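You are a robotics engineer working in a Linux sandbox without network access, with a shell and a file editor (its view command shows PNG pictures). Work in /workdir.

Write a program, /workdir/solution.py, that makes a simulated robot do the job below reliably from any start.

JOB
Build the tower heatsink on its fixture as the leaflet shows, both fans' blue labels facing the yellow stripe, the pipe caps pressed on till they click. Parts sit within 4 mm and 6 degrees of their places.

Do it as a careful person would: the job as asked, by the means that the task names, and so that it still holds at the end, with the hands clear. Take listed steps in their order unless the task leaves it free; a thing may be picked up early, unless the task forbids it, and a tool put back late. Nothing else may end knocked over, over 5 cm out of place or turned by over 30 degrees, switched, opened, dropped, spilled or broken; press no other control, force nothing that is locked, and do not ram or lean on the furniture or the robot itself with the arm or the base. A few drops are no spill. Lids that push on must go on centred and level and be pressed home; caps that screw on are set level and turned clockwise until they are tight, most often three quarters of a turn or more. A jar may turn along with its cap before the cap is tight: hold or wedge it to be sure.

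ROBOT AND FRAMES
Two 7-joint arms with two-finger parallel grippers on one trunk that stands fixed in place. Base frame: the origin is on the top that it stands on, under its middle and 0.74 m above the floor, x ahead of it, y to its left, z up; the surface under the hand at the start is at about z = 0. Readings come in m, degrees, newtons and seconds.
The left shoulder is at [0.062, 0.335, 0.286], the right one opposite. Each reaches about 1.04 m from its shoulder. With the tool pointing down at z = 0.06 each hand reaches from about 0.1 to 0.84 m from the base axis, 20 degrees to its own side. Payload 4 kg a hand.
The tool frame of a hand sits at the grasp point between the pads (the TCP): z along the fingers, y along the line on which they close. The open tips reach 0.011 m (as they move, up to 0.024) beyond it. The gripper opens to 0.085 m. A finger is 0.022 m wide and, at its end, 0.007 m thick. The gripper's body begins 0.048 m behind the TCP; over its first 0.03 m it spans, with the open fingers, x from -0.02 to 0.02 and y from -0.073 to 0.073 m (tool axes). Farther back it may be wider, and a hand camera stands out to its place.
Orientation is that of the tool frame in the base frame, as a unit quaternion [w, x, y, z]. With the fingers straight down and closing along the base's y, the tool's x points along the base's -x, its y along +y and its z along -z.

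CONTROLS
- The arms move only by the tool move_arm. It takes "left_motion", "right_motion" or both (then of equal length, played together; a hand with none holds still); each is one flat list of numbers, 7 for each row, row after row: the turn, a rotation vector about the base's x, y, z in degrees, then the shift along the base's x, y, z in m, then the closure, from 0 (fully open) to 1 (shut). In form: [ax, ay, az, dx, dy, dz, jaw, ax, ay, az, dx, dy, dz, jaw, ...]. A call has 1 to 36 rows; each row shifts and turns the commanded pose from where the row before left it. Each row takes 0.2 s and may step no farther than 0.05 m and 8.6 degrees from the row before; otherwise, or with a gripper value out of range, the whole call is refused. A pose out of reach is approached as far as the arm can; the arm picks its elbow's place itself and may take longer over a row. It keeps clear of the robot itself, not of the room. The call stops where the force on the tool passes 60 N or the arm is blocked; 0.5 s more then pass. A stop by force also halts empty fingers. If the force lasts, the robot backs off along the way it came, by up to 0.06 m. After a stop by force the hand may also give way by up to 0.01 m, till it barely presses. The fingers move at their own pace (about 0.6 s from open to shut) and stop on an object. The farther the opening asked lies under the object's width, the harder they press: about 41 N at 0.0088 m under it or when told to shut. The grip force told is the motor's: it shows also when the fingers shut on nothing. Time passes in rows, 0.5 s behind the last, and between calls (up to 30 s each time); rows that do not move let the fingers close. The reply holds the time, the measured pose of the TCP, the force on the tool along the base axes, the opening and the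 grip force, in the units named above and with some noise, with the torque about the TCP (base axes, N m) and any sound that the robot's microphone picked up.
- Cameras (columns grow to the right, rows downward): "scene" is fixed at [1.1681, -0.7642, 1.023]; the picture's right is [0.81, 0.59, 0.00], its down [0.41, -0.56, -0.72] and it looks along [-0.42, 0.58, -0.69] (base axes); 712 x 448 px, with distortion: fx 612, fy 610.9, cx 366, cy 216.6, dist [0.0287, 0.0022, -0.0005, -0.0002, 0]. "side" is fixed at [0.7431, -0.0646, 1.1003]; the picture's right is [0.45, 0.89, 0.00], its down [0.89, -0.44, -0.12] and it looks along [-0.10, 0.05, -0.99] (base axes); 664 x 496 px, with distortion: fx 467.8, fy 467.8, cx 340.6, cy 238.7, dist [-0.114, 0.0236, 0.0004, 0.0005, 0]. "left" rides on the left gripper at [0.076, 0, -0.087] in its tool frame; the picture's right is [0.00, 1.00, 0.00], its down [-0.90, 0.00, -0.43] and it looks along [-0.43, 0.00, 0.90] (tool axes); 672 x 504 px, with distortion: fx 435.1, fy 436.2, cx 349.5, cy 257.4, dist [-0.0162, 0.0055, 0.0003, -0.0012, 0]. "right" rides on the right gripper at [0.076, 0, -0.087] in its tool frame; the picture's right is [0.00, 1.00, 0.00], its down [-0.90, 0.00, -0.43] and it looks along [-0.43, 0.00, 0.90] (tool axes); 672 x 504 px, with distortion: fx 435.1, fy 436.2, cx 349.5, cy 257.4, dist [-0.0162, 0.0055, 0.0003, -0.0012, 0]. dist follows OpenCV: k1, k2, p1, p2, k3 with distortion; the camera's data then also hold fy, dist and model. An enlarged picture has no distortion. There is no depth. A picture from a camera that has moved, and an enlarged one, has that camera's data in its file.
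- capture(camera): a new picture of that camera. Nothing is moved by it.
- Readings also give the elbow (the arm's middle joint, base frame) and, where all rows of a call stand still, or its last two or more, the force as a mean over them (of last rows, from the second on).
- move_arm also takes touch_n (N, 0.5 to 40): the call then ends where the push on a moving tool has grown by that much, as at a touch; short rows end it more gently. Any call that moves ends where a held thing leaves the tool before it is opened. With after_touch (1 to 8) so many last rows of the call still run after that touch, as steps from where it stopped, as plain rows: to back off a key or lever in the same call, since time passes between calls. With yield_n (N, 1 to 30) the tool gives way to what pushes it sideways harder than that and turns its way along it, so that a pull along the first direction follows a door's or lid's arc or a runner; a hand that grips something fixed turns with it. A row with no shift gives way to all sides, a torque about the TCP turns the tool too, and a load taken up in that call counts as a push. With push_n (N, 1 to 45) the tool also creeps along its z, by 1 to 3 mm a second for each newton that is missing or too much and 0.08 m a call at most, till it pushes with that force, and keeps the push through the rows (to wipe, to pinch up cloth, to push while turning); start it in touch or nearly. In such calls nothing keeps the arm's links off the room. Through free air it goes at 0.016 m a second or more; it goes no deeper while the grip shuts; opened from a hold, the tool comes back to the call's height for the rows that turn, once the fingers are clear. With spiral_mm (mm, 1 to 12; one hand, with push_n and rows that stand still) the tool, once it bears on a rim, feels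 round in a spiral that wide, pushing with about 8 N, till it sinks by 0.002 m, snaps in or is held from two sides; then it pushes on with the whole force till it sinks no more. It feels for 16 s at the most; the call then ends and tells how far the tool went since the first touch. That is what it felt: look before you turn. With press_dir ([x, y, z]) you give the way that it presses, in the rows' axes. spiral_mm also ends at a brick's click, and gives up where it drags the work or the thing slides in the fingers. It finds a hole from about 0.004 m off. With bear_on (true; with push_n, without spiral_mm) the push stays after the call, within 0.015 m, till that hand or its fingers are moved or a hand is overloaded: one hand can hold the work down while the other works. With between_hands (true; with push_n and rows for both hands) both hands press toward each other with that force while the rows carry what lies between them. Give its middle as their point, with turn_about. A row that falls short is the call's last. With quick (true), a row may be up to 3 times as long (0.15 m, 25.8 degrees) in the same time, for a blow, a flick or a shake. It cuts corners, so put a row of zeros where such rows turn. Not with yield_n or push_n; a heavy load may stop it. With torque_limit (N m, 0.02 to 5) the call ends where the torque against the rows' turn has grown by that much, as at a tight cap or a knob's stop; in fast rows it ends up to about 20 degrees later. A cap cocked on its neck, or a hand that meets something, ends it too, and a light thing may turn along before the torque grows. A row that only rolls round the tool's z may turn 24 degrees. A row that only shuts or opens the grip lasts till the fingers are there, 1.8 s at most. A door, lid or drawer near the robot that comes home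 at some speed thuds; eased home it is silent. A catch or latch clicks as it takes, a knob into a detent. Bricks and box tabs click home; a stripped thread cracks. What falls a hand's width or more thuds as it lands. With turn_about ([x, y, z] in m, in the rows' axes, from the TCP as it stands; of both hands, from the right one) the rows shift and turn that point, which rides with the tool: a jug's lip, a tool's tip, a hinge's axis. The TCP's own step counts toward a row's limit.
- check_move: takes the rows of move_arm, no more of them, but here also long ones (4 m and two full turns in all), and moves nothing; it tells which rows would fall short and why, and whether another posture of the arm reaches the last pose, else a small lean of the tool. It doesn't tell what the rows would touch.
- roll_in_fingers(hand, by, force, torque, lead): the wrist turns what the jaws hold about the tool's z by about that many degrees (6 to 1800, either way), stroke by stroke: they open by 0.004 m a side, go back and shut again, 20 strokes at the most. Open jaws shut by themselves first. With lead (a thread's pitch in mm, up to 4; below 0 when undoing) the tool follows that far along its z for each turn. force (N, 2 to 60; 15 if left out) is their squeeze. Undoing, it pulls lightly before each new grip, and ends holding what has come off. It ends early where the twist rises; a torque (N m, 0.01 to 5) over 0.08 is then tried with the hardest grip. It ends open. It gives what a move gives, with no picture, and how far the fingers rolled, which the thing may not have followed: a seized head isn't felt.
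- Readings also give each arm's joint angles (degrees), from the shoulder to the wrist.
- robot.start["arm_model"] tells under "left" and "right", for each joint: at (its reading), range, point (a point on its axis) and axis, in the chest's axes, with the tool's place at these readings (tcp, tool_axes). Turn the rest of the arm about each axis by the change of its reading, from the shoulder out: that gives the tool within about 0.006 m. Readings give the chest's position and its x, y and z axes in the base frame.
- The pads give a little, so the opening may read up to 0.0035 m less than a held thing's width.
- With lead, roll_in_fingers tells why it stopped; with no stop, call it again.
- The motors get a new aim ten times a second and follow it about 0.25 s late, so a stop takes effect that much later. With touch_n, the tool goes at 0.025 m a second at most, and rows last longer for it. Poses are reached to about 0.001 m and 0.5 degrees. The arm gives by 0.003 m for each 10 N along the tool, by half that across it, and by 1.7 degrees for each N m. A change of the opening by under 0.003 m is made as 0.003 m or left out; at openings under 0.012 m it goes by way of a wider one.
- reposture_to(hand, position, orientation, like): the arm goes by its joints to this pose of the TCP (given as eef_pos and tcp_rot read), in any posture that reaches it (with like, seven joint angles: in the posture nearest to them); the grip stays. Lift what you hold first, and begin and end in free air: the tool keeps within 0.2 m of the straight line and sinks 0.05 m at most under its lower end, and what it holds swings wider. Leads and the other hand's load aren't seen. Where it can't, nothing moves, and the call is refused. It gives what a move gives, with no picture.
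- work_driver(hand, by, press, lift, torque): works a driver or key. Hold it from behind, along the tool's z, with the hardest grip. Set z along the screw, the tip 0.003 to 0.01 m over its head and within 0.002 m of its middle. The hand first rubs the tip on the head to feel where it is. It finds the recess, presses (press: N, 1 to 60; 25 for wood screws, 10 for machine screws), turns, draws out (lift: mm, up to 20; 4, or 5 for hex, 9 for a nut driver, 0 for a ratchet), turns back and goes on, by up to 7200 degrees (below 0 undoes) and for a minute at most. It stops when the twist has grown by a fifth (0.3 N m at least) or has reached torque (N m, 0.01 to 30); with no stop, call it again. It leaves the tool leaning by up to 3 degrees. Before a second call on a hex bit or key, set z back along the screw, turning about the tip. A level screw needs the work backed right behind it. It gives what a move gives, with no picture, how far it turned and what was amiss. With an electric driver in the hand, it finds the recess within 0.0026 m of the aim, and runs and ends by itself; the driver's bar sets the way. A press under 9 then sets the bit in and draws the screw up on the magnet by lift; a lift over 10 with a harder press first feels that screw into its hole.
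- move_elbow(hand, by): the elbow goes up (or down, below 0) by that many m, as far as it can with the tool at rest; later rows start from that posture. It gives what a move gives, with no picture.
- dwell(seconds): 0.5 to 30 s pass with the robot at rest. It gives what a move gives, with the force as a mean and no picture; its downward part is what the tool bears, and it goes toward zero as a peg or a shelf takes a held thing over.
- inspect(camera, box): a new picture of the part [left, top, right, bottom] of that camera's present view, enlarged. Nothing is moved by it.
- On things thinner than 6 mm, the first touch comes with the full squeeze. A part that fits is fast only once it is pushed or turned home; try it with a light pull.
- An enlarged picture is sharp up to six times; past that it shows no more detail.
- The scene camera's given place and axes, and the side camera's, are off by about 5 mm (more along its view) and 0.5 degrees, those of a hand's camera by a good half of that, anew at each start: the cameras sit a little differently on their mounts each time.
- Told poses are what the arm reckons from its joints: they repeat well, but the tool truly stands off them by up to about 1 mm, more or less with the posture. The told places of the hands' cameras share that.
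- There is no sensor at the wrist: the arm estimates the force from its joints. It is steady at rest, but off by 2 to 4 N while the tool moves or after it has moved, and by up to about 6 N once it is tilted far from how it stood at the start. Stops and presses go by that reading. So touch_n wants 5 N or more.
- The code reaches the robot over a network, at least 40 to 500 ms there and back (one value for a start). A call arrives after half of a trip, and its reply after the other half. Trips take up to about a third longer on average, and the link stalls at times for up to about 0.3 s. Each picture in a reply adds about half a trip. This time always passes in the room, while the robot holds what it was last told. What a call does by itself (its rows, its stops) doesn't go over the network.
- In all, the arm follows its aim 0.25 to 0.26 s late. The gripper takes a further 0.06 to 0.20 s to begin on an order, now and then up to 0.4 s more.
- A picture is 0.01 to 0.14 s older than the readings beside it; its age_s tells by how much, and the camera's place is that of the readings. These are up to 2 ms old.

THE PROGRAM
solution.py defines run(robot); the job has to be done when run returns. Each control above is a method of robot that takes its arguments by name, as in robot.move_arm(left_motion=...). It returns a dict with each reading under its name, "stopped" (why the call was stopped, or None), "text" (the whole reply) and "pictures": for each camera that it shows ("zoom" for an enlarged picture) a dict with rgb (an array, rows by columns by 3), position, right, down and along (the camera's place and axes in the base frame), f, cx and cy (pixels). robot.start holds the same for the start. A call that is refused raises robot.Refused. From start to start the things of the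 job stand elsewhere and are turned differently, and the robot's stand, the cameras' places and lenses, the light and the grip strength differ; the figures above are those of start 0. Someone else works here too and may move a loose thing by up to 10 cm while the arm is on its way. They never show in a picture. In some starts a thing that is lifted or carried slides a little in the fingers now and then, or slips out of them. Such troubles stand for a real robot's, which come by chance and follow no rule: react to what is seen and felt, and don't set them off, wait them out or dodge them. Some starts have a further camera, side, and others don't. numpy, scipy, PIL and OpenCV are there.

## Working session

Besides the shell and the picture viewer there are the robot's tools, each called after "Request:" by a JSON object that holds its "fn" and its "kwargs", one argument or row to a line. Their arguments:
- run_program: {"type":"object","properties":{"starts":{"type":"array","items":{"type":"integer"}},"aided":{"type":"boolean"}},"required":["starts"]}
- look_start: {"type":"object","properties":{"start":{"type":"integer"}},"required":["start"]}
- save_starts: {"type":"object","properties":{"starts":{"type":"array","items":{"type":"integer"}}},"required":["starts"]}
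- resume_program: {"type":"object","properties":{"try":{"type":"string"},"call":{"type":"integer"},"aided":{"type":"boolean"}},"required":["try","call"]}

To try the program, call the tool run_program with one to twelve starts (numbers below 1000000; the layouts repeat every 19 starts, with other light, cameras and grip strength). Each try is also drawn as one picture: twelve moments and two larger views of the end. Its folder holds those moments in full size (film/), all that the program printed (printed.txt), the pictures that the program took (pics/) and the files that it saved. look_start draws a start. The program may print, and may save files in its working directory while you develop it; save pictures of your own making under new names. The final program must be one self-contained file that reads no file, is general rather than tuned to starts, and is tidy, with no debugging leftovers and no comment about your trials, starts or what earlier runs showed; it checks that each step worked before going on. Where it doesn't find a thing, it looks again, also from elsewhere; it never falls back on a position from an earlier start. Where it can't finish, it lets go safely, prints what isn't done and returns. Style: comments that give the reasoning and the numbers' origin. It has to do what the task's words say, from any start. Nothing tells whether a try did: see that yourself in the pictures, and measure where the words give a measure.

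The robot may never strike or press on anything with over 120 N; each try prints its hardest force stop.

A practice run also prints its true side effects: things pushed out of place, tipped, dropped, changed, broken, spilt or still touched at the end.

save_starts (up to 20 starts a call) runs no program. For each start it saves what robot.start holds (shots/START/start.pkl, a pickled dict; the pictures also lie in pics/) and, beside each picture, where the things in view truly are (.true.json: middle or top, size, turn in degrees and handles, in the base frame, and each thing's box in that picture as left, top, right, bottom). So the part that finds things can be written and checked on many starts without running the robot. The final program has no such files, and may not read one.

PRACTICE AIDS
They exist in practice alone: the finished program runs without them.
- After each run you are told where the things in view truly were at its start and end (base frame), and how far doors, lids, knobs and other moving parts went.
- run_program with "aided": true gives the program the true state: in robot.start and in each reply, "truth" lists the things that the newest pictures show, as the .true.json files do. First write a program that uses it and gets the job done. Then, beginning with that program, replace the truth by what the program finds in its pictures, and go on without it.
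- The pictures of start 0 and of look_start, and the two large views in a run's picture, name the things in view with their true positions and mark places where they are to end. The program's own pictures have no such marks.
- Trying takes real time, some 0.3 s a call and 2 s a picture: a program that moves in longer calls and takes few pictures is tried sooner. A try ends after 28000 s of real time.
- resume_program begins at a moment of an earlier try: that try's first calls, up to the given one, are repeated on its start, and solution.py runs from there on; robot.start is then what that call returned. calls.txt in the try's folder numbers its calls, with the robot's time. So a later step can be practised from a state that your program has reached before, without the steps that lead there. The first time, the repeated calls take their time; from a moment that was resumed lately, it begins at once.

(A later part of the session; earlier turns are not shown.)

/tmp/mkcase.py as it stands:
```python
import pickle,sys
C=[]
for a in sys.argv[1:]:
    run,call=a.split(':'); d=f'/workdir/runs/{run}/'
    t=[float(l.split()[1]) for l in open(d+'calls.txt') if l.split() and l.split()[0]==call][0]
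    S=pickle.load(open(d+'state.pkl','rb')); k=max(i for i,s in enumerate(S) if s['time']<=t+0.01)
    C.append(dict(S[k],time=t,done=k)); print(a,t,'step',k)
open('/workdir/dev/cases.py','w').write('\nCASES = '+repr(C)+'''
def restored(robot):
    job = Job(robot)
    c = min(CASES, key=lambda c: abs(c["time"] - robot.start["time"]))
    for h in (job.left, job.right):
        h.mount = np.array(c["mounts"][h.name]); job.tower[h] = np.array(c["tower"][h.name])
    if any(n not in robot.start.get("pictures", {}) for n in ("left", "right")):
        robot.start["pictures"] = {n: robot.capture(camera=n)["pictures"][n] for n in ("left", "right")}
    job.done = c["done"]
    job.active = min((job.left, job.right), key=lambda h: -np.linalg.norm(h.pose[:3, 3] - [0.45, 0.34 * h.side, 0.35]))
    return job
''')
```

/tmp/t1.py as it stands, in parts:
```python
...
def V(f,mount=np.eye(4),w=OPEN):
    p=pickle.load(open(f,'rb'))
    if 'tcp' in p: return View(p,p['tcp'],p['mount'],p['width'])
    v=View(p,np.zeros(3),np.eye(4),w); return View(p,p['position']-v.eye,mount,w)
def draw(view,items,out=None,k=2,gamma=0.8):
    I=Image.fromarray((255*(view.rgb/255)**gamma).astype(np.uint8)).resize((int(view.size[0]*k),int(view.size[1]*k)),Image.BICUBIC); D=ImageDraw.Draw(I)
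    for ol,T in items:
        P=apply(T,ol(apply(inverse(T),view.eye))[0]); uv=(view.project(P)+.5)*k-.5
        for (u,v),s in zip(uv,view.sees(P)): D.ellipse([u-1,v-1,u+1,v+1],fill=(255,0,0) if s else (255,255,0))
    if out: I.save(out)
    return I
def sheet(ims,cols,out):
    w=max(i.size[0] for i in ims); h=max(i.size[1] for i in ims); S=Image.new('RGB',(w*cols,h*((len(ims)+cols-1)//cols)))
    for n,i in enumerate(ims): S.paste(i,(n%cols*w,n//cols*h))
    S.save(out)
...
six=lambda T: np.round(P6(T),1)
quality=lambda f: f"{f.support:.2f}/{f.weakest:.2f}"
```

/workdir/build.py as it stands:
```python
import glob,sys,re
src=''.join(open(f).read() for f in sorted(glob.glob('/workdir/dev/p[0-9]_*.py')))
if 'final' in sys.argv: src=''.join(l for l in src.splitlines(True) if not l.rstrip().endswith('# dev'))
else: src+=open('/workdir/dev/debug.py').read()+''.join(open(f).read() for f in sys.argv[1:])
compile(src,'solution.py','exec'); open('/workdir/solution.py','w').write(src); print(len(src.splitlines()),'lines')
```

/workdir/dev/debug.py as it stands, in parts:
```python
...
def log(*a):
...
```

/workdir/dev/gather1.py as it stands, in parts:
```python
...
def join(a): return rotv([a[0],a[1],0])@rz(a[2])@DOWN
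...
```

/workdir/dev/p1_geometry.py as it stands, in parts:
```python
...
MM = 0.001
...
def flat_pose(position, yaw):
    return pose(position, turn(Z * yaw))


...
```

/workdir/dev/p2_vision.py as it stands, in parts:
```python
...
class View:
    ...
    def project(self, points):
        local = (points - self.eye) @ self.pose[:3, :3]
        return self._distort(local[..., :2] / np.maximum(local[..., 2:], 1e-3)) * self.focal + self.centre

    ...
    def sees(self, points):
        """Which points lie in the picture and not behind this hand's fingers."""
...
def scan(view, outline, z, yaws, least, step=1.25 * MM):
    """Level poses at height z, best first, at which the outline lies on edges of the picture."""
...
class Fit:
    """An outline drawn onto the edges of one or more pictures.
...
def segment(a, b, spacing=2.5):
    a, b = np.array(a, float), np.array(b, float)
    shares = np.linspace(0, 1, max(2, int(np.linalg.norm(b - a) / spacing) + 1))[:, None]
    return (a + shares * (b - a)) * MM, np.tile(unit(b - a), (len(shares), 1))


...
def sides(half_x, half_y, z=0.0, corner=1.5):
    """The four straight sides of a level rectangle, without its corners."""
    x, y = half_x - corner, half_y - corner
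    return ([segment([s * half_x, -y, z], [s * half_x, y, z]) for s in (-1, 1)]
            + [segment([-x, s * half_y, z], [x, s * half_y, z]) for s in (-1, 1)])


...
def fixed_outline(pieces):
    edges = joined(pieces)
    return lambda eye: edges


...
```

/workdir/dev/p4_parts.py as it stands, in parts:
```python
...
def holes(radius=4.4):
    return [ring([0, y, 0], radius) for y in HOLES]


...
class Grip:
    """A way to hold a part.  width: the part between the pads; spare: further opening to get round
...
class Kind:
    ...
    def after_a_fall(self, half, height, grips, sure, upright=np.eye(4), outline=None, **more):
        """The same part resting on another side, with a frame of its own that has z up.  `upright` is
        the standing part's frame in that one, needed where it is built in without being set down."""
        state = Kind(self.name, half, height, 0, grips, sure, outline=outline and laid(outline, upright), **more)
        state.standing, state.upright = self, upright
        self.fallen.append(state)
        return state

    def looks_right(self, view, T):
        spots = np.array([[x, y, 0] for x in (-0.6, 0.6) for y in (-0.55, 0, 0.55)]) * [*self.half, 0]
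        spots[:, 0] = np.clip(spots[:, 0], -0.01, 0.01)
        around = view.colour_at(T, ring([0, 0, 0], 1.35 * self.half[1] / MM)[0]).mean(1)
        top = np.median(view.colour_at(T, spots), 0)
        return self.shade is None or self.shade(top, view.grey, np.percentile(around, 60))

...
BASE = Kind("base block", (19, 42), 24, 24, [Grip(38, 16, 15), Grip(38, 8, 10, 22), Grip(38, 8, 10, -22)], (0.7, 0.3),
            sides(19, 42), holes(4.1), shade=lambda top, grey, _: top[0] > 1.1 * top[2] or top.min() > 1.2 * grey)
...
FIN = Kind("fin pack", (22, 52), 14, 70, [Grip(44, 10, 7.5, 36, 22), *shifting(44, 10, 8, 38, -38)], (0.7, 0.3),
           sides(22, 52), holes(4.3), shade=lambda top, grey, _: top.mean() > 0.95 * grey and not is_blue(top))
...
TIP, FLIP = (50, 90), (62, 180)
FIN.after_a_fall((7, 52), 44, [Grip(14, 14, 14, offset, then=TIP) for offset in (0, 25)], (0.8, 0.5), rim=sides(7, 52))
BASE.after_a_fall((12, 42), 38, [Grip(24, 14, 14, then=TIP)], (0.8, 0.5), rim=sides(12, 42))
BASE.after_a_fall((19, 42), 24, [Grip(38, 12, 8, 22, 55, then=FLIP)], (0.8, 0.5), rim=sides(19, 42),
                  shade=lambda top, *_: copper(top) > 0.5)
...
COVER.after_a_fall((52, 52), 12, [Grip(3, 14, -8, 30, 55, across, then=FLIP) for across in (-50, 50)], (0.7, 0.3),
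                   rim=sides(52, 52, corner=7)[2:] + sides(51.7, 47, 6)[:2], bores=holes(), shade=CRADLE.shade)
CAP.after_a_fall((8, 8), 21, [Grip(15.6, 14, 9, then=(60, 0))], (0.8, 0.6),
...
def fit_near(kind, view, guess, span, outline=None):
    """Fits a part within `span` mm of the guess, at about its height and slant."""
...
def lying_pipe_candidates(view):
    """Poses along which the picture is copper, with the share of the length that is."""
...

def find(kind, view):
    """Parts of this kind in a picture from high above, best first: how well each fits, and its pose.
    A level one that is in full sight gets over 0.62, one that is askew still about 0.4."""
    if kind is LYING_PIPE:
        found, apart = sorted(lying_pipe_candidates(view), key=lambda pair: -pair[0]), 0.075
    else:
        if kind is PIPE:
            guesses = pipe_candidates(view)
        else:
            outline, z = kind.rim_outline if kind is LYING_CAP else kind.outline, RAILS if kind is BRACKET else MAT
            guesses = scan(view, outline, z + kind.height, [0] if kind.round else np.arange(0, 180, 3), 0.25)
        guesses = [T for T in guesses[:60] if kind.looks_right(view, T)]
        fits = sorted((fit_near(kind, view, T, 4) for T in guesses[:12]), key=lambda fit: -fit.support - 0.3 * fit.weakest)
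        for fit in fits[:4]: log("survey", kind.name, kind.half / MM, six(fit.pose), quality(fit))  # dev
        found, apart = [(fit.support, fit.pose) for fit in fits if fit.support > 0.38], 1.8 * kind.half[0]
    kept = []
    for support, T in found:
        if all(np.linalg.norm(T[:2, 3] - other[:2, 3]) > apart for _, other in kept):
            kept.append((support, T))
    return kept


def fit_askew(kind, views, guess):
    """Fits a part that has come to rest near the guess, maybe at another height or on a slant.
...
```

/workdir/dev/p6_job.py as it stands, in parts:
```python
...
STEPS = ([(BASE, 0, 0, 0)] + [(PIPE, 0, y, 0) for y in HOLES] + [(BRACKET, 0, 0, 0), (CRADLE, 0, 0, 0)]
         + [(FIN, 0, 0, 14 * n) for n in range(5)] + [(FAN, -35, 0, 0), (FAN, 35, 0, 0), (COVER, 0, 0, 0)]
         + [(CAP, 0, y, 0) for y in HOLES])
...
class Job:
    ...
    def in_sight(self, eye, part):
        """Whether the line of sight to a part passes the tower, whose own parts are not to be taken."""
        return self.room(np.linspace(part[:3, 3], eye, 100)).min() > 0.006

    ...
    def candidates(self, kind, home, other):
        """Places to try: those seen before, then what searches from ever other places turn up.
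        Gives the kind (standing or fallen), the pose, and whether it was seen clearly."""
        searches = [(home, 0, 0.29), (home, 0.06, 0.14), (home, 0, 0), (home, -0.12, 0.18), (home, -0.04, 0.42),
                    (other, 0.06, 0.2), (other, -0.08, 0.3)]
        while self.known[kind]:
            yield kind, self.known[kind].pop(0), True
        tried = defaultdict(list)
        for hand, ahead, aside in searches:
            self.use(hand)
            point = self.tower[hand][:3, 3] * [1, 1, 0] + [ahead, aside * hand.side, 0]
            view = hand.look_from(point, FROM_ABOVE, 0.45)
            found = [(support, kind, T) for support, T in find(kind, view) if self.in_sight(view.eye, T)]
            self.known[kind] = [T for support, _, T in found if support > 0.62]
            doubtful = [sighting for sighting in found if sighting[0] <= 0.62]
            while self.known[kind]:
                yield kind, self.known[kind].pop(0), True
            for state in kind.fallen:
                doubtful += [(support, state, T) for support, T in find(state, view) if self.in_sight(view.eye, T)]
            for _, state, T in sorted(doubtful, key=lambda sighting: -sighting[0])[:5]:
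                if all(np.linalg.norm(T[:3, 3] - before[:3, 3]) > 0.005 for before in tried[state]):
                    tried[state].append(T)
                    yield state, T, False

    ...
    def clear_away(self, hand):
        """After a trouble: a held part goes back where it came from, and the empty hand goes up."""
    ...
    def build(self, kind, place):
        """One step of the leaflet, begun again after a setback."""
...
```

View /tmp/m.png

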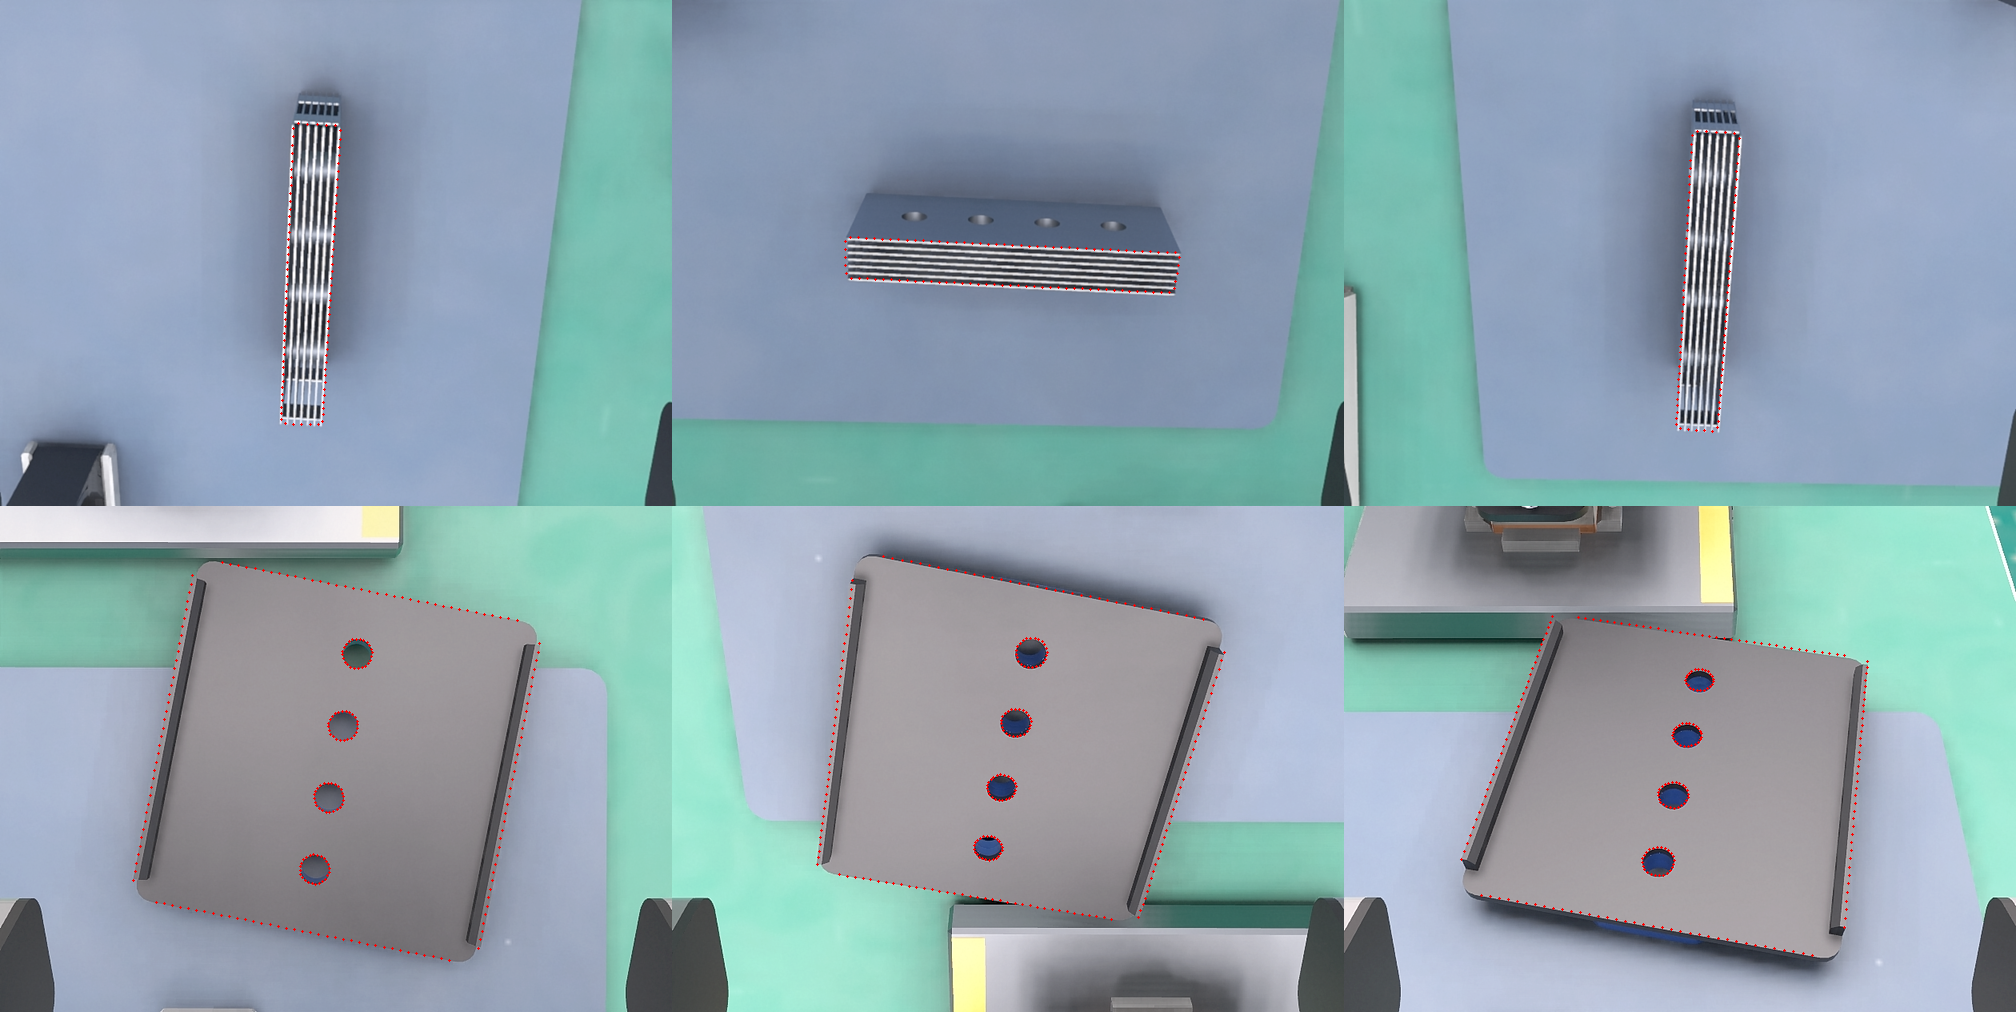

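```bash
cd /workdir && cat > /tmp/a.py <<'E'
exec(open('/tmp/t1.py').read())
vs=[V(f'/workdir/runs/028_start110/v{n:03d}.pkl') for n in (1,2,3,4)]
g=flat_pose([0.5498,-0.1943,0.0185],-11.1)
R=[]
for hy in (51,51.5,52):
  for x in (50,50.5,51,51.5):
    for z in (5,6):
        f=Fit(vs,fixed_outline(sides(52,hy,corner=7)[2:]+sides(x,46,z)[:2]+holes()),g,[3,3,3,2,2,2]); R.append((round(f.support,2),hy,x,z,six(f.pose)))
for r in sorted(R,key=lambda r:-r[0])[:4]: print(r)
vs=[V(f'/workdir/runs/027_start102/v{n:03d}.pkl') for n in (67,68,69)]
k=FIN.fallen[0]
for name,rim in (('3 inner',sides(7,52)+[segment([x,-50,0],[x,50,0]) for x in(-3.5,0,3.5)]),('halves',sides(6.7,52)+[segment([x,y*2,0],[x,y*50,0]) for x in(-3,3) for y in (-1,1)])):
    k.outline=k.rim_outline=fixed_outline(rim)
    for n in (66,70,71,72,73):
        v=V(f'runs/027_start102/v{n:03d}.pkl'); F=find(k,v)
        print(name,n,' '.join('%.2f(%d,%d)'%(s,*T[:2,3]*1e3) for s,T in F[:6]))
        if n==66: g=F[0][1]
    f=fit_askew(k,vs,g); print(six(f.pose),quality(f))
E
python3 /tmp/a.py
```

```text
(np.float64(0.85), 52, 50.5, 6, array([ 549.8, -194.4,   18.2,    0.3,    0.2,  -11.1]))
(np.float64(0.8), 52, 51, 5, array([ 549.8, -194.4,   17.9,    0.3,   -0.1,  -11.1]))
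(np.float64(0.74), 52, 50.5, 5, array([ 549.9, -194.4,   18.6,    0.1,   -0.1,  -11.1]))
(np.float64(0.73), 52, 51, 6, array([ 549.9, -194.3,   17.8,    0.3,   -1. ,  -11.2]))
3 inner 66 0.48(608,41) 0.46(552,370) 0.44(478,36)
3 inner 70 0.60(598,-8) 0.46(616,-81) 0.40(465,227) 0.40(612,-8) 0.40(613,31)
3 inner 71 0.56(486,-1) 0.49(605,-19) 0.48(605,20) 0.41(462,-265) 0.38(605,0) 0.42(429,-96)
3 inner 72 0.72(306,116) 0.52(541,-24) 0.47(423,233) 0.44(525,91) 0.46(469,28) 0.45(469,1)
3 inner 73 0.50(515,360)
[608.   41.1  50.    0.    0.   -0.4] 0.00/0.00
halves 66 0.63(452,234) 0.51(604,41) 0.47(482,30) 0.43(485,47)
halves 70 0.64(603,-8) 0.53(542,80) 0.52(564,80) 0.51(613,31) 0.46(614,-82) 0.40(465,228)
halves 71 0.56(483,-19) 0.63(427,-99) 0.53(483,19) 0.53(601,0) 0.47(580,112) 0.46(615,111)
halves 72 0.71(310,150) 0.70(306,116) 0.64(536,-18) 0.51(487,-77) 0.46(528,83) 0.46(473,38)
halves 73 0.44(515,355) 0.42(590,373)
[456.4 231.6   8.8  -4.    3.8 179.5] 0.05/0.00
```

```bash
cd /workdir && cat > /tmp/a.py <<'E'
exec(open('/tmp/t1.py').read())
k=FIN.fallen[0]; T=flat_pose([0.438,0.234,0.050],-3); ims=[]
for n in (66,70,72,73):
    v=V(f'runs/027_start102/v{n:03d}.pkl'); u=v.project(T[:3,3]); print(n,v.eye,u,v.sees(T[None,:3,3]))
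    I=draw(v,[(k.outline,T)],k=3); ims.append(I.crop((int(u[0]*3-200),int(u[1]*3-250),int(u[0]*3+200),int(u[1]*3+250))))
    G=scan(v,k.outline,0.05,np.arange(0,180,3),0.25); print([ (i,*np.round(g[:2,3]*1e3).astype(int).tolist()) for i,g in enumerate(G) if np.linalg.norm(g[:2,3]-T[:2,3])<0.03],len(G), quality(fit_near(k,v,T,4)))
sheet(ims,4,'/tmp/m.png')
E
python3 /tmp/a.py
```

```text
66 [0.55 0.29 0.45] [409.03 376.15] [ True]
[(7, 466, 242), (8, 453, 234), (15, 439, 237), (16, 454, 245), (45, 424, 235), (121, 425, 248), (140, 451, 210), (154, 438, 222), (159, 438, 210), (163, 440, 257)] 187 0.76/0.80
70 [0.61 0.14 0.45] [243.83 441.35] [ True]
[(11, 439, 233), (40, 456, 231), (77, 438, 211), (126, 424, 227)] 148 0.91/0.83
72 [0.43 0.18 0.45] [289.89 245.64] [ True]
[(16, 423, 236), (47, 457, 230), (150, 437, 230)] 184 0.78/0.76
73 [0.51 0.42 0.45] [550.63 334.34] [False]
[] 163 0.79/0.77
```

View /tmp/m.png

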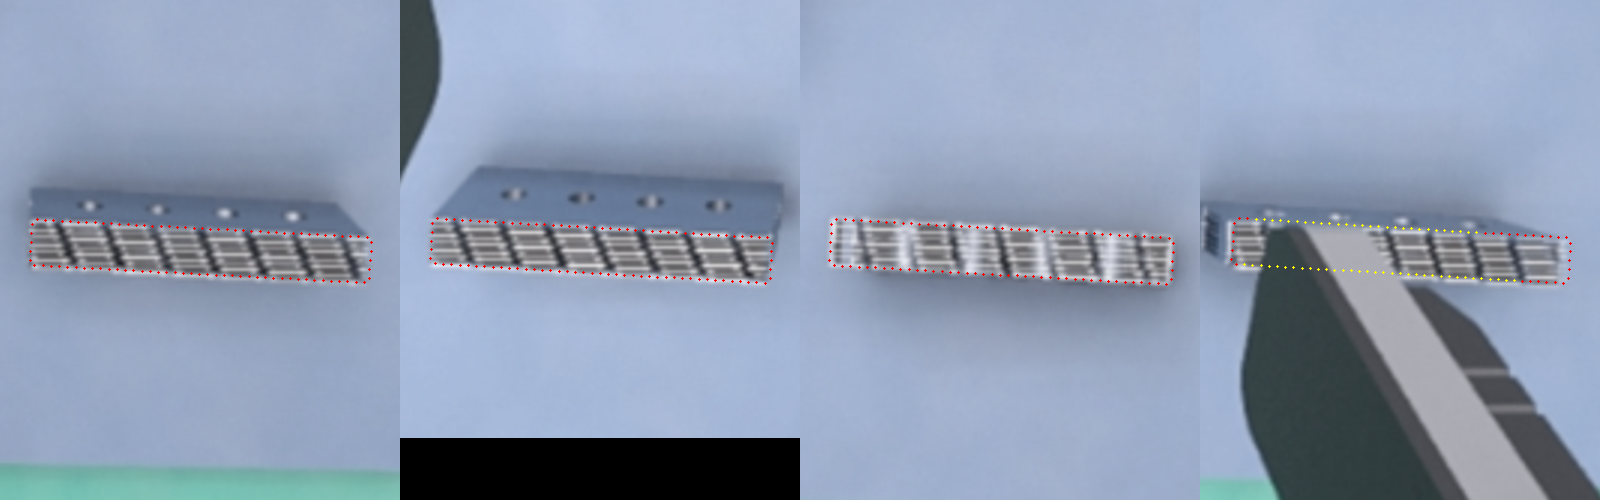

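```bash
cd /workdir && cat > /tmp/ed.py <<'E'
def sub(f,a,b):
    s=open(f).read(); assert s.count(a)==1,(f,a,s.count(a)); open(f,'w').write(s.replace(a,b))
def between(f,a,b,new):
    s=open(f).read(); i=s.index(a); j=s.index(b,i); open(f,'w').write(s[:i]+new+s[j:])
J='/workdir/dev/p6_job.py'; H='/workdir/dev/p5_hand.py'; P='/workdir/dev/p4_parts.py'; G='/workdir/dev/p1_geometry.py'; W='/workdir/dev/p2_vision.py'
E
python3 - <<'E'
exec(open('/tmp/ed.py').read())
sub(P,'sides(51.7, 47, 6)[:2]','sides(50.5, 46, 6)[:2]')
sub(P,'''FIN.after_a_fall((7, 52), 44, [Grip(14, 14, 14, offset, then=TIP) for offset in (0, 25)], (0.8, 0.5), rim=sides(7, 52))
BASE.after_a_fall((12, 42), 38, [Grip(24, 14, 14, then=TIP)], (0.8, 0.5), rim=sides(12, 42))
''','''FIN.after_a_fall((7, 52), 44, [Grip(14, 14, 14, offset, then=TIP) for offset in (0, 25)], (0.65, 0.4),
                 rim=sides(7, 52), shade=lambda top, *_: top.max() < 1.25 * top.min())
BASE.after_a_fall((12, 42), 38, [Grip(24, 14, 14, then=TIP)], (0.8, 0.5), rim=sides(12, 42), shade=BASE.shade)
''')
sub(P,'def find(kind, view):','def find(kind, view, in_sight):')
sub(P,'''        found, apart = sorted(lying_pipe_candidates(view), key=lambda pair: -pair[0]), 0.075
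''','''        found, apart = sorted(lying_pipe_candidates(view), key=lambda pair: -pair[0]), 0.075
        found = [(share, T) for share, T in found if in_sight(view.eye, T)]
''')
sub(P,'guesses = [T for T in guesses[:60] if kind.looks_right(view, T)]','guesses = [T for T in guesses[:150] if kind.looks_right(view, T) and in_sight(view.eye, T)]')
sub(J,'find(kind, view) if self.in_sight(view.eye, T)]','find(kind, view, self.in_sight)]')
sub(J,'find(state, view) if self.in_sight(view.eye, T)]','find(state, view, self.in_sight)]')
E
cat > /tmp/a.py <<'E'
exec(open('/tmp/t1.py').read())
k=FIN.fallen[0]
def sight(eye,T):
    p=np.linspace(T[:3,3],eye,100)-[0.55,0,0.018]; return not np.any((abs(p[:,0])<0.058)&(abs(p[:,1])<0.07)&(p[:,2]<0.13))
vs=[V(f'/workdir/runs/027_start102/v{n:03d}.pkl') for n in (67,68,69)]
for n in (66,70,71,72,73):
    v=V(f'runs/027_start102/v{n:03d}.pkl'); F=find(k,v,sight)
    print(n,' '.join('%.2f(%d,%d)'%(s,*T[:2,3]*1e3) for s,T in F[:6]))
    for s,T in F:
        if np.linalg.norm(T[:2,3]-[.438,.234])<.03: f=fit_askew(k,vs,T); print('   ',six(f.pose),quality(f),k.looks_right(vs[0],f.pose))
E
python3 /tmp/a.py; grep -n "TROUBLE" -A0 runs/027_start1{02,06,09,10}/log.txt | cut -c1-100; for s in 102 106 109; do grep -A1 "TROUBLE the \(fin\|top\)" runs/027_start$s/log.txt | tail -1 | awk '{print $3}' | xargs -I{} grep -A2 " {} s" runs/027_start$s/calls.txt; done
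```

```text
66 0.80(438,240) 0.62(319,171) 0.67(537,74) 0.61(606,378) 0.51(605,365) 0.57(549,87)
    [437.5 234.2  48.6  -3.3   0.1 177. ] 0.78/0.80 True
70 0.91(438,234) 0.57(664,147) 0.45(437,213) 0.53(542,76) 0.52(564,76) 0.51(613,357)
    [437.6 233.1  47.8  10.5  -0.3 176.7] 0.62/0.60 True
    [437.6 233.2  47.8  10.8  -0.2 176.7] 0.63/0.60 True
71 0.54(659,133) 0.47(659,174)
72 0.60(245,162) 0.62(303,119) 0.59(307,151) 0.59(528,79) 0.56(551,79) 0.51(242,141)
73 0.74(652,174) 0.53(653,215) 0.47(604,363) 0.50(529,366) 0.46(604,391) 0.46(542,342)
runs/027_start102/log.txt:287:TROUBLE the fin pack slipped out of the fingers [ 405.7  248.3  200.8 
--
runs/027_start106/log.txt:462:TROUBLE the top cover slipped out of the fingers [476.1 -96.7 229.9 12
--
runs/027_start109/log.txt:206:TROUBLE the fan cradle slipped out of the fingers [ 395.  -225.7  246.
--
runs/027_start109/log.txt:346:TROUBLE the fin pack slipped out of the fingers [ 433.   233.4  247.9 
--
runs/027_start110/log.txt:208:TROUBLE the fan cradle slipped out of the fingers [ 393.7 -274.2   74.
--
runs/027_start110/log.txt:448:TROUBLE the top cover slipped out of the fingers [ 478.2 -135.5  227.5
251 582.0 s move_arm
252 584.2 s move_arm
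253 590.7 s move_arm
397 874.6 s move_arm
398 876.5 s move_arm
399 877.7 s move_arm
298 704.2 s move_arm
299 706.3 s move_arm
300 712.8 s move_arm
```

```bash
cd /workdir && python3 - <<'E'
exec(open('/tmp/ed.py').read())
sub(P,'''                 rim=sides(7, 52), shade=lambda top, *_: top.max() < 1.25 * top.min())
BASE.after_a_fall((12, 42), 38, [Grip(24, 14, 14, then=TIP)], (0.8, 0.5), rim=sides(12, 42), shade=BASE.shade)
''','''                 rim=sides(7, 52), shade=lambda top, *_: top.max() < 1.25 * top.min(), stray=(7, 7, 6, 1, 1, 4))
BASE.after_a_fall((12, 42), 38, [Grip(24, 14, 14, then=TIP)], (0.8, 0.5), rim=sides(12, 42), shade=BASE.shade)
''')
E
python3 /tmp/mkcase.py 027_start102:252 027_start106:398 027_start109:299 027_start110:383
cat > /tmp/x.py <<'E'
def run(robot):
    job = restored(robot)
    for kind, *place in STEPS[job.done:job.done + (5 if job.done == 14 and robot.start["time"] > 950 else 1)]:
        log("----", kind.name, place, job.active.reply["time"], job)
        try:
            job.build(kind, np.array(place) * MM)
        except Trouble as t:
            log("FAILED", t); print("FAILED", job.done, t); break
        job.done += 1
    job.clear_away(job.active)
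E
python3 build.py dev/cases.py /tmp/x.py
```

```text
027_start102:252 584.2 step 9
027_start106:398 876.5 step 14
027_start109:299 706.3 step 11
027_start110:383 989.9 step 14
1494 lines
```

Request:
{"fn": "resume_program", "kwargs": {
  "try": "027_start110",
  "call": 383,
  "aided": false
}}

```text
start 110: the program ran to its end; ended at 1518 s after 200 calls; force stops 0; side effects: none; picture: runs/029_start110/film.png
truly, at the start (base frame, m): base block middle [0.585, -0.245, 0.018], turned 90.0 degrees; spring bracket middle [0.51, -0.245, 0.021], turned 90.0 degrees; fan cradle middle [0.395, -0.24, 0.021], turned 90.0 degrees; tower fan middle [0.568, 0.317, 0.046], turned 91.0 degrees; tower fan middle [0.483, 0.315, 0.046], turned 91.0 degrees; fin pack middle [0.583, 0.157, 0.013], turned 91.0 degrees; fin pack middle [0.509, 0.155, 0.013], turned 91.0 degrees; fin pack middle [0.435, 0.154, 0.013], turned 91.0 degrees; fin pack middle [0.362, 0.152, 0.013], turned 91.0 degrees; fin pack middle [0.383, 0.312, 0.013], turned 91.0 degrees; top cover middle [0.41, -0.4, 0.015], turned 90.0 degrees; short heat pipe middle [0.52, -0.46, 0.082], turned 90.0 degrees; short heat pipe middle [0.52, -0.42, 0.082], turned 90.0 degrees; short heat pipe middle [0.52, -0.38, 0.082], turned 90.0 degrees; short heat pipe middle [0.52, -0.34, 0.082], turned 90.0 degrees; pipe cap middle [0.585, -0.46, 0.017], turned 90.0 degrees
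truly, at the end (base frame, m): base block middle [0.5, -0.049, 0.03], turned 90.0 degrees; spring bracket middle [0.501, -0.049, 0.049], turned 90.0 degrees; fan cradle middle [0.5, -0.049, 0.06], turned 90.0 degrees; tower fan middle [0.536, -0.049, 0.102], turned 90.0 degrees; tower fan middle [0.465, -0.049, 0.102], turned 90.0 degrees; fin pack middle [0.5, -0.05, 0.109], turned 90.0 degrees; fin pack middle [0.5, -0.05, 0.081], turned 90.0 degrees; fin pack middle [0.5, -0.05, 0.137], turned 90.0 degrees; fin pack middle [0.5, -0.05, 0.095], turned 90.0 degrees; fin pack middle [0.5, -0.05, 0.123], turned 90.0 degrees; top cover middle [0.5, -0.05, 0.147], turned 90.0 degrees; short heat pipe middle [0.5, -0.083, 0.098], turned 89.0 degrees; short heat pipe middle [0.5, -0.061, 0.098], turned 89.0 degrees; short heat pipe middle [0.5, -0.017, 0.099], turned 93.0 degrees; short heat pipe middle [0.5, -0.039, 0.098], turned 93.0 degrees; pipe cap middle [0.5, -0.083, 0.166], turned 90.0 degrees
Setback: the top cover had to be set down for a better grip
```

Request:
{"fn": "resume_program", "kwargs": {
  "try": "027_start102",
  "call": 252,
  "aided": false
}}

```text
start 102: the program ran to its end; ended at 642 s after 26 calls; force stops 0; side effects: none; picture: runs/030_start102/film.png
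truly, at the start (base frame, m): base block middle [0.635, -0.195, 0.018], turned 90.0 degrees; spring bracket middle [0.56, -0.195, 0.021], turned 90.0 degrees; fan cradle middle [0.445, -0.19, 0.021], turned 90.0 degrees; tower fan middle [0.62, 0.362, 0.046], turned 89.0 degrees; tower fan middle [0.535, 0.363, 0.046], turned 89.0 degrees; fin pack middle [0.629, 0.202, 0.013], turned 89.0 degrees; fin pack middle [0.555, 0.203, 0.013], turned 89.0 degrees; fin pack middle [0.481, 0.204, 0.013], turned 89.0 degrees; fin pack middle [0.407, 0.205, 0.013], turned 89.0 degrees; fin pack middle [0.435, 0.365, 0.013], turned 89.0 degrees; top cover middle [0.46, -0.35, 0.015], turned 90.0 degrees; short heat pipe middle [0.57, -0.41, 0.082], turned 90.0 degrees; short heat pipe middle [0.57, -0.37, 0.082], turned 90.0 degrees; short heat pipe middle [0.57, -0.33, 0.082], turned 90.0 degrees; short heat pipe middle [0.57, -0.29, 0.082], turned 90.0 degrees; pipe cap middle [0.635, -0.41, 0.017], turned 90.0 degrees
truly, at the end (base frame, m): base block middle [0.55, 0.0, 0.03], turned 90.0 degrees; spring bracket middle [0.55, 0.001, 0.049], turned 90.0 degrees; fan cradle middle [0.55, 0.0, 0.06], turned 90.0 degrees; tower fan middle [0.62, 0.362, 0.046], turned 89.0 degrees; tower fan middle [0.535, 0.363, 0.046], turned 89.0 degrees; fin pack middle [0.551, 0.001, 0.109], turned 90.0 degrees; fin pack middle [0.551, 0.001, 0.095], turned 90.0 degrees; fin pack middle [0.481, 0.204, 0.013], turned 89.0 degrees; fin pack middle [0.439, 0.234, 0.028], turned 87.0 degrees; fin pack middle [0.551, 0.001, 0.081], turned 90.0 degrees; top cover middle [0.46, -0.35, 0.015], turned 90.0 degrees; short heat pipe middle [0.551, -0.033, 0.098], turned 89.0 degrees; short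 heat pipe middle [0.551, -0.011, 0.098], turned 79.0 degrees; short heat pipe middle [0.551, 0.033, 0.098], turned 90.0 degrees; short heat pipe middle [0.551, 0.011, 0.098], turned 90.0 degrees; pipe cap middle [0.635, -0.41, 0.017], turned 90.0 degrees
```

Request:
{"fn": "resume_program", "kwargs": {
  "try": "027_start106",
  "call": 398,
  "aided": false
}}

```text
start 106: the program ran to its end; ended at 1019 s after 60 calls; force stops 0; side effects: none; picture: runs/031_start106/film.png
truly, at the start (base frame, m): base block middle [0.585, -0.195, 0.018], turned 90.0 degrees; spring bracket middle [0.51, -0.195, 0.021], turned 90.0 degrees; fan cradle middle [0.395, -0.19, 0.021], turned 90.0 degrees; tower fan middle [0.57, 0.35, 0.046], turned 90.0 degrees; tower fan middle [0.485, 0.35, 0.046], turned 90.0 degrees; fin pack middle [0.581, 0.19, 0.013], turned 90.0 degrees; fin pack middle [0.507, 0.19, 0.013], turned 90.0 degrees; fin pack middle [0.433, 0.19, 0.013], turned 90.0 degrees; fin pack middle [0.359, 0.19, 0.013], turned 90.0 degrees; fin pack middle [0.385, 0.35, 0.013], turned 90.0 degrees; top cover middle [0.41, -0.35, 0.015], turned 90.0 degrees; short heat pipe middle [0.52, -0.41, 0.082], turned 90.0 degrees; short heat pipe middle [0.52, -0.37, 0.082], turned 90.0 degrees; short heat pipe middle [0.52, -0.33, 0.082], turned 90.0 degrees; short heat pipe middle [0.52, -0.29, 0.082], turned 90.0 degrees; pipe cap middle [0.585, -0.41, 0.017], turned 90.0 degrees
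truly, at the end (base frame, m): base block middle [0.5, 0.0, 0.03], turned 90.0 degrees; spring bracket middle [0.5, 0.001, 0.049], turned 90.0 degrees; fan cradle middle [0.501, 0.0, 0.06], turned 90.0 degrees; tower fan middle [0.536, 0.0, 0.102], turned 90.0 degrees; tower fan middle [0.466, 0.0, 0.102], turned 90.0 degrees; fin pack middle [0.501, 0.0, 0.135], turned 90.0 degrees; fin pack middle [0.501, 0.001, 0.121], turned 90.0 degrees; fin pack middle [0.501, 0.001, 0.107], turned 90.0 degrees; fin pack middle [0.501, 0.0, 0.093], turned 90.0 degrees; fin pack middle [0.501, 0.0, 0.079], turned 90.0 degrees; top cover middle [0.501, 0.001, 0.145], turned -89.0 degrees; short heat pipe middle [0.501, -0.011, 0.098], turned 90.0 degrees; short heat pipe middle [0.501, -0.033, 0.098], turned 80.0 degrees; short heat pipe middle [0.5, 0.033, 0.098], turned 90.0 degrees; short heat pipe middle [0.501, 0.011, 0.098], turned 90.0 degrees; pipe cap middle [0.585, -0.41, 0.017], turned 90.0 degrees
Setback: the top cover slipped out of the fingers
```

Request:
{"fn": "resume_program", "kwargs": {
  "try": "027_start109",
  "call": 299,
  "aided": false
}}

```text
start 109: the program ran to its end; ended at 842 s after 47 calls; force stops 0; side effects: none; picture: runs/032_start109/film.png
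truly, at the start (base frame, m): base block middle [0.585, -0.195, 0.018], turned 90.0 degrees; spring bracket middle [0.51, -0.195, 0.021], turned 90.0 degrees; fan cradle middle [0.395, -0.19, 0.021], turned 90.0 degrees; tower fan middle [0.57, 0.35, 0.046], turned 90.0 degrees; tower fan middle [0.485, 0.35, 0.046], turned 90.0 degrees; fin pack middle [0.581, 0.19, 0.013], turned 90.0 degrees; fin pack middle [0.507, 0.19, 0.013], turned 90.0 degrees; fin pack middle [0.433, 0.19, 0.013], turned 90.0 degrees; fin pack middle [0.359, 0.19, 0.013], turned 90.0 degrees; fin pack middle [0.385, 0.35, 0.013], turned 90.0 degrees; top cover middle [0.41, -0.35, 0.015], turned 90.0 degrees; short heat pipe middle [0.52, -0.41, 0.082], turned 90.0 degrees; short heat pipe middle [0.52, -0.37, 0.082], turned 90.0 degrees; short heat pipe middle [0.52, -0.33, 0.082], turned 90.0 degrees; short heat pipe middle [0.52, -0.29, 0.082], turned 90.0 degrees; pipe cap middle [0.585, -0.41, 0.017], turned 90.0 degrees
truly, at the end (base frame, m): base block middle [0.5, 0.001, 0.03], turned 90.0 degrees; spring bracket middle [0.5, 0.001, 0.049], turned 90.0 degrees; fan cradle middle [0.501, 0.001, 0.06], turned 90.0 degrees; tower fan middle [0.57, 0.35, 0.046], turned 90.0 degrees; tower fan middle [0.485, 0.35, 0.046], turned 90.0 degrees; fin pack middle [0.501, 0.0, 0.121], turned 90.0 degrees; fin pack middle [0.501, 0.001, 0.107], turned 90.0 degrees; fin pack middle [0.501, 0.001, 0.135], turned -89.0 degrees; fin pack middle [0.501, 0.001, 0.079], turned 90.0 degrees; fin pack middle [0.501, 0.001, 0.093], turned 90.0 degrees; top cover middle [0.41, -0.35, 0.015], turned 90.0 degrees; short heat pipe middle [0.501, -0.032, 0.098], turned 90.0 degrees; short heat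 pipe middle [0.501, -0.01, 0.098], turned 91.0 degrees; short heat pipe middle [0.5, 0.034, 0.098], turned 101.0 degrees; short heat pipe middle [0.501, 0.012, 0.098], turned 91.0 degrees; pipe cap middle [0.585, -0.41, 0.017], turned 90.0 degrees
```

```bash
cd /workdir && ls && wc -l dev/*.py && cat build.py && cat /tmp/x.py && cat /tmp/mkcase.py && ls runs | tail -20
```

```text
build.py
dev
geo.py
lib0.py
mont.py
old
pics
runs
shots
solution.py
start0
   12 dev/cases.py
   65 dev/core0.py
   29 dev/debug.py
   35 dev/drops.py
   99 dev/gather1.py
   18 dev/gather2.py
   35 dev/inject.py
  111 dev/p1_geometry.py
  332 dev/p2_vision.py
   62 dev/p3_fixture.py
  289 dev/p4_parts.py
  195 dev/p5_hand.py
  454 dev/p6_job.py
 1736 total
import glob,sys,re
src=''.join(open(f).read() for f in sorted(glob.glob('/workdir/dev/p[0-9]_*.py')))
if 'final' in sys.argv: src=''.join(l for l in src.splitlines(True) if not l.rstrip().endswith('# dev'))
else: src+=open('/workdir/dev/debug.py').read()+''.join(open(f).read() for f in sys.argv[1:])
compile(src,'solution.py','exec'); open('/workdir/solution.py','w').write(src); print(len(src.splitlines()),'lines')
def run(robot):
    job = restored(robot)
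    for kind, *place in STEPS[job.done:job.done + (5 if job.done == 14 and robot.start["time"] > 950 else 1)]:
        log("----", kind.name, place, job.active.reply["time"], job)
        try:
            job.build(kind, np.array(place) * MM)
        except Trouble as t:
            log("FAILED", t); print("FAILED", job.done, t); break
        job.done += 1
    job.clear_away(job.active)
import pickle,sys
C=[]
for a in sys.argv[1:]:
    run,call=a.split(':'); d=f'/workdir/runs/{run}/'
    t=[float(l.split()[1]) for l in open(d+'calls.txt') if l.split() and l.split()[0]==call][0]
    S=pickle.load(open(d+'state.pkl','rb')); k=max(i for i,s in enumerate(S) if s['time']<=t+0.01)
    C.append(dict(S[k],time=t,done=k)); print(a,t,'step',k)
open('/workdir/dev/cases.py','w').write('\nCASES = '+repr(C)+'''
def restored(robot):
    job = Job(robot)
    c = min(CASES, key=lambda c: abs(c["time"] - robot.start["time"]))
    for h in (job.left, job.right):
        h.mount = np.array(c["mounts"][h.name]); job.tower[h] = np.array(c["tower"][h.name])
    if any(n not in robot.start.get("pictures", {}) for n in ("left", "right")):
        robot.start["pictures"] = {n: robot.capture(camera=n)["pictures"][n] for n in ("left", "right")}
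    job.done = c["done"]
    job.active = min((job.left, job.right), key=lambda h: -np.linalg.norm(h.pose[:3, 3] - [0.45, 0.34 * h.side, 0.35]))
    return job
''')
026_start1
026_start14
026_start5
027_start101
027_start102
027_start103
027_start104
027_start105
027_start106
027_start107
027_start108
027_start109
027_start110
027_start17
027_start18
028_start110
029_start110
030_start102
031_start106
032_start109
```

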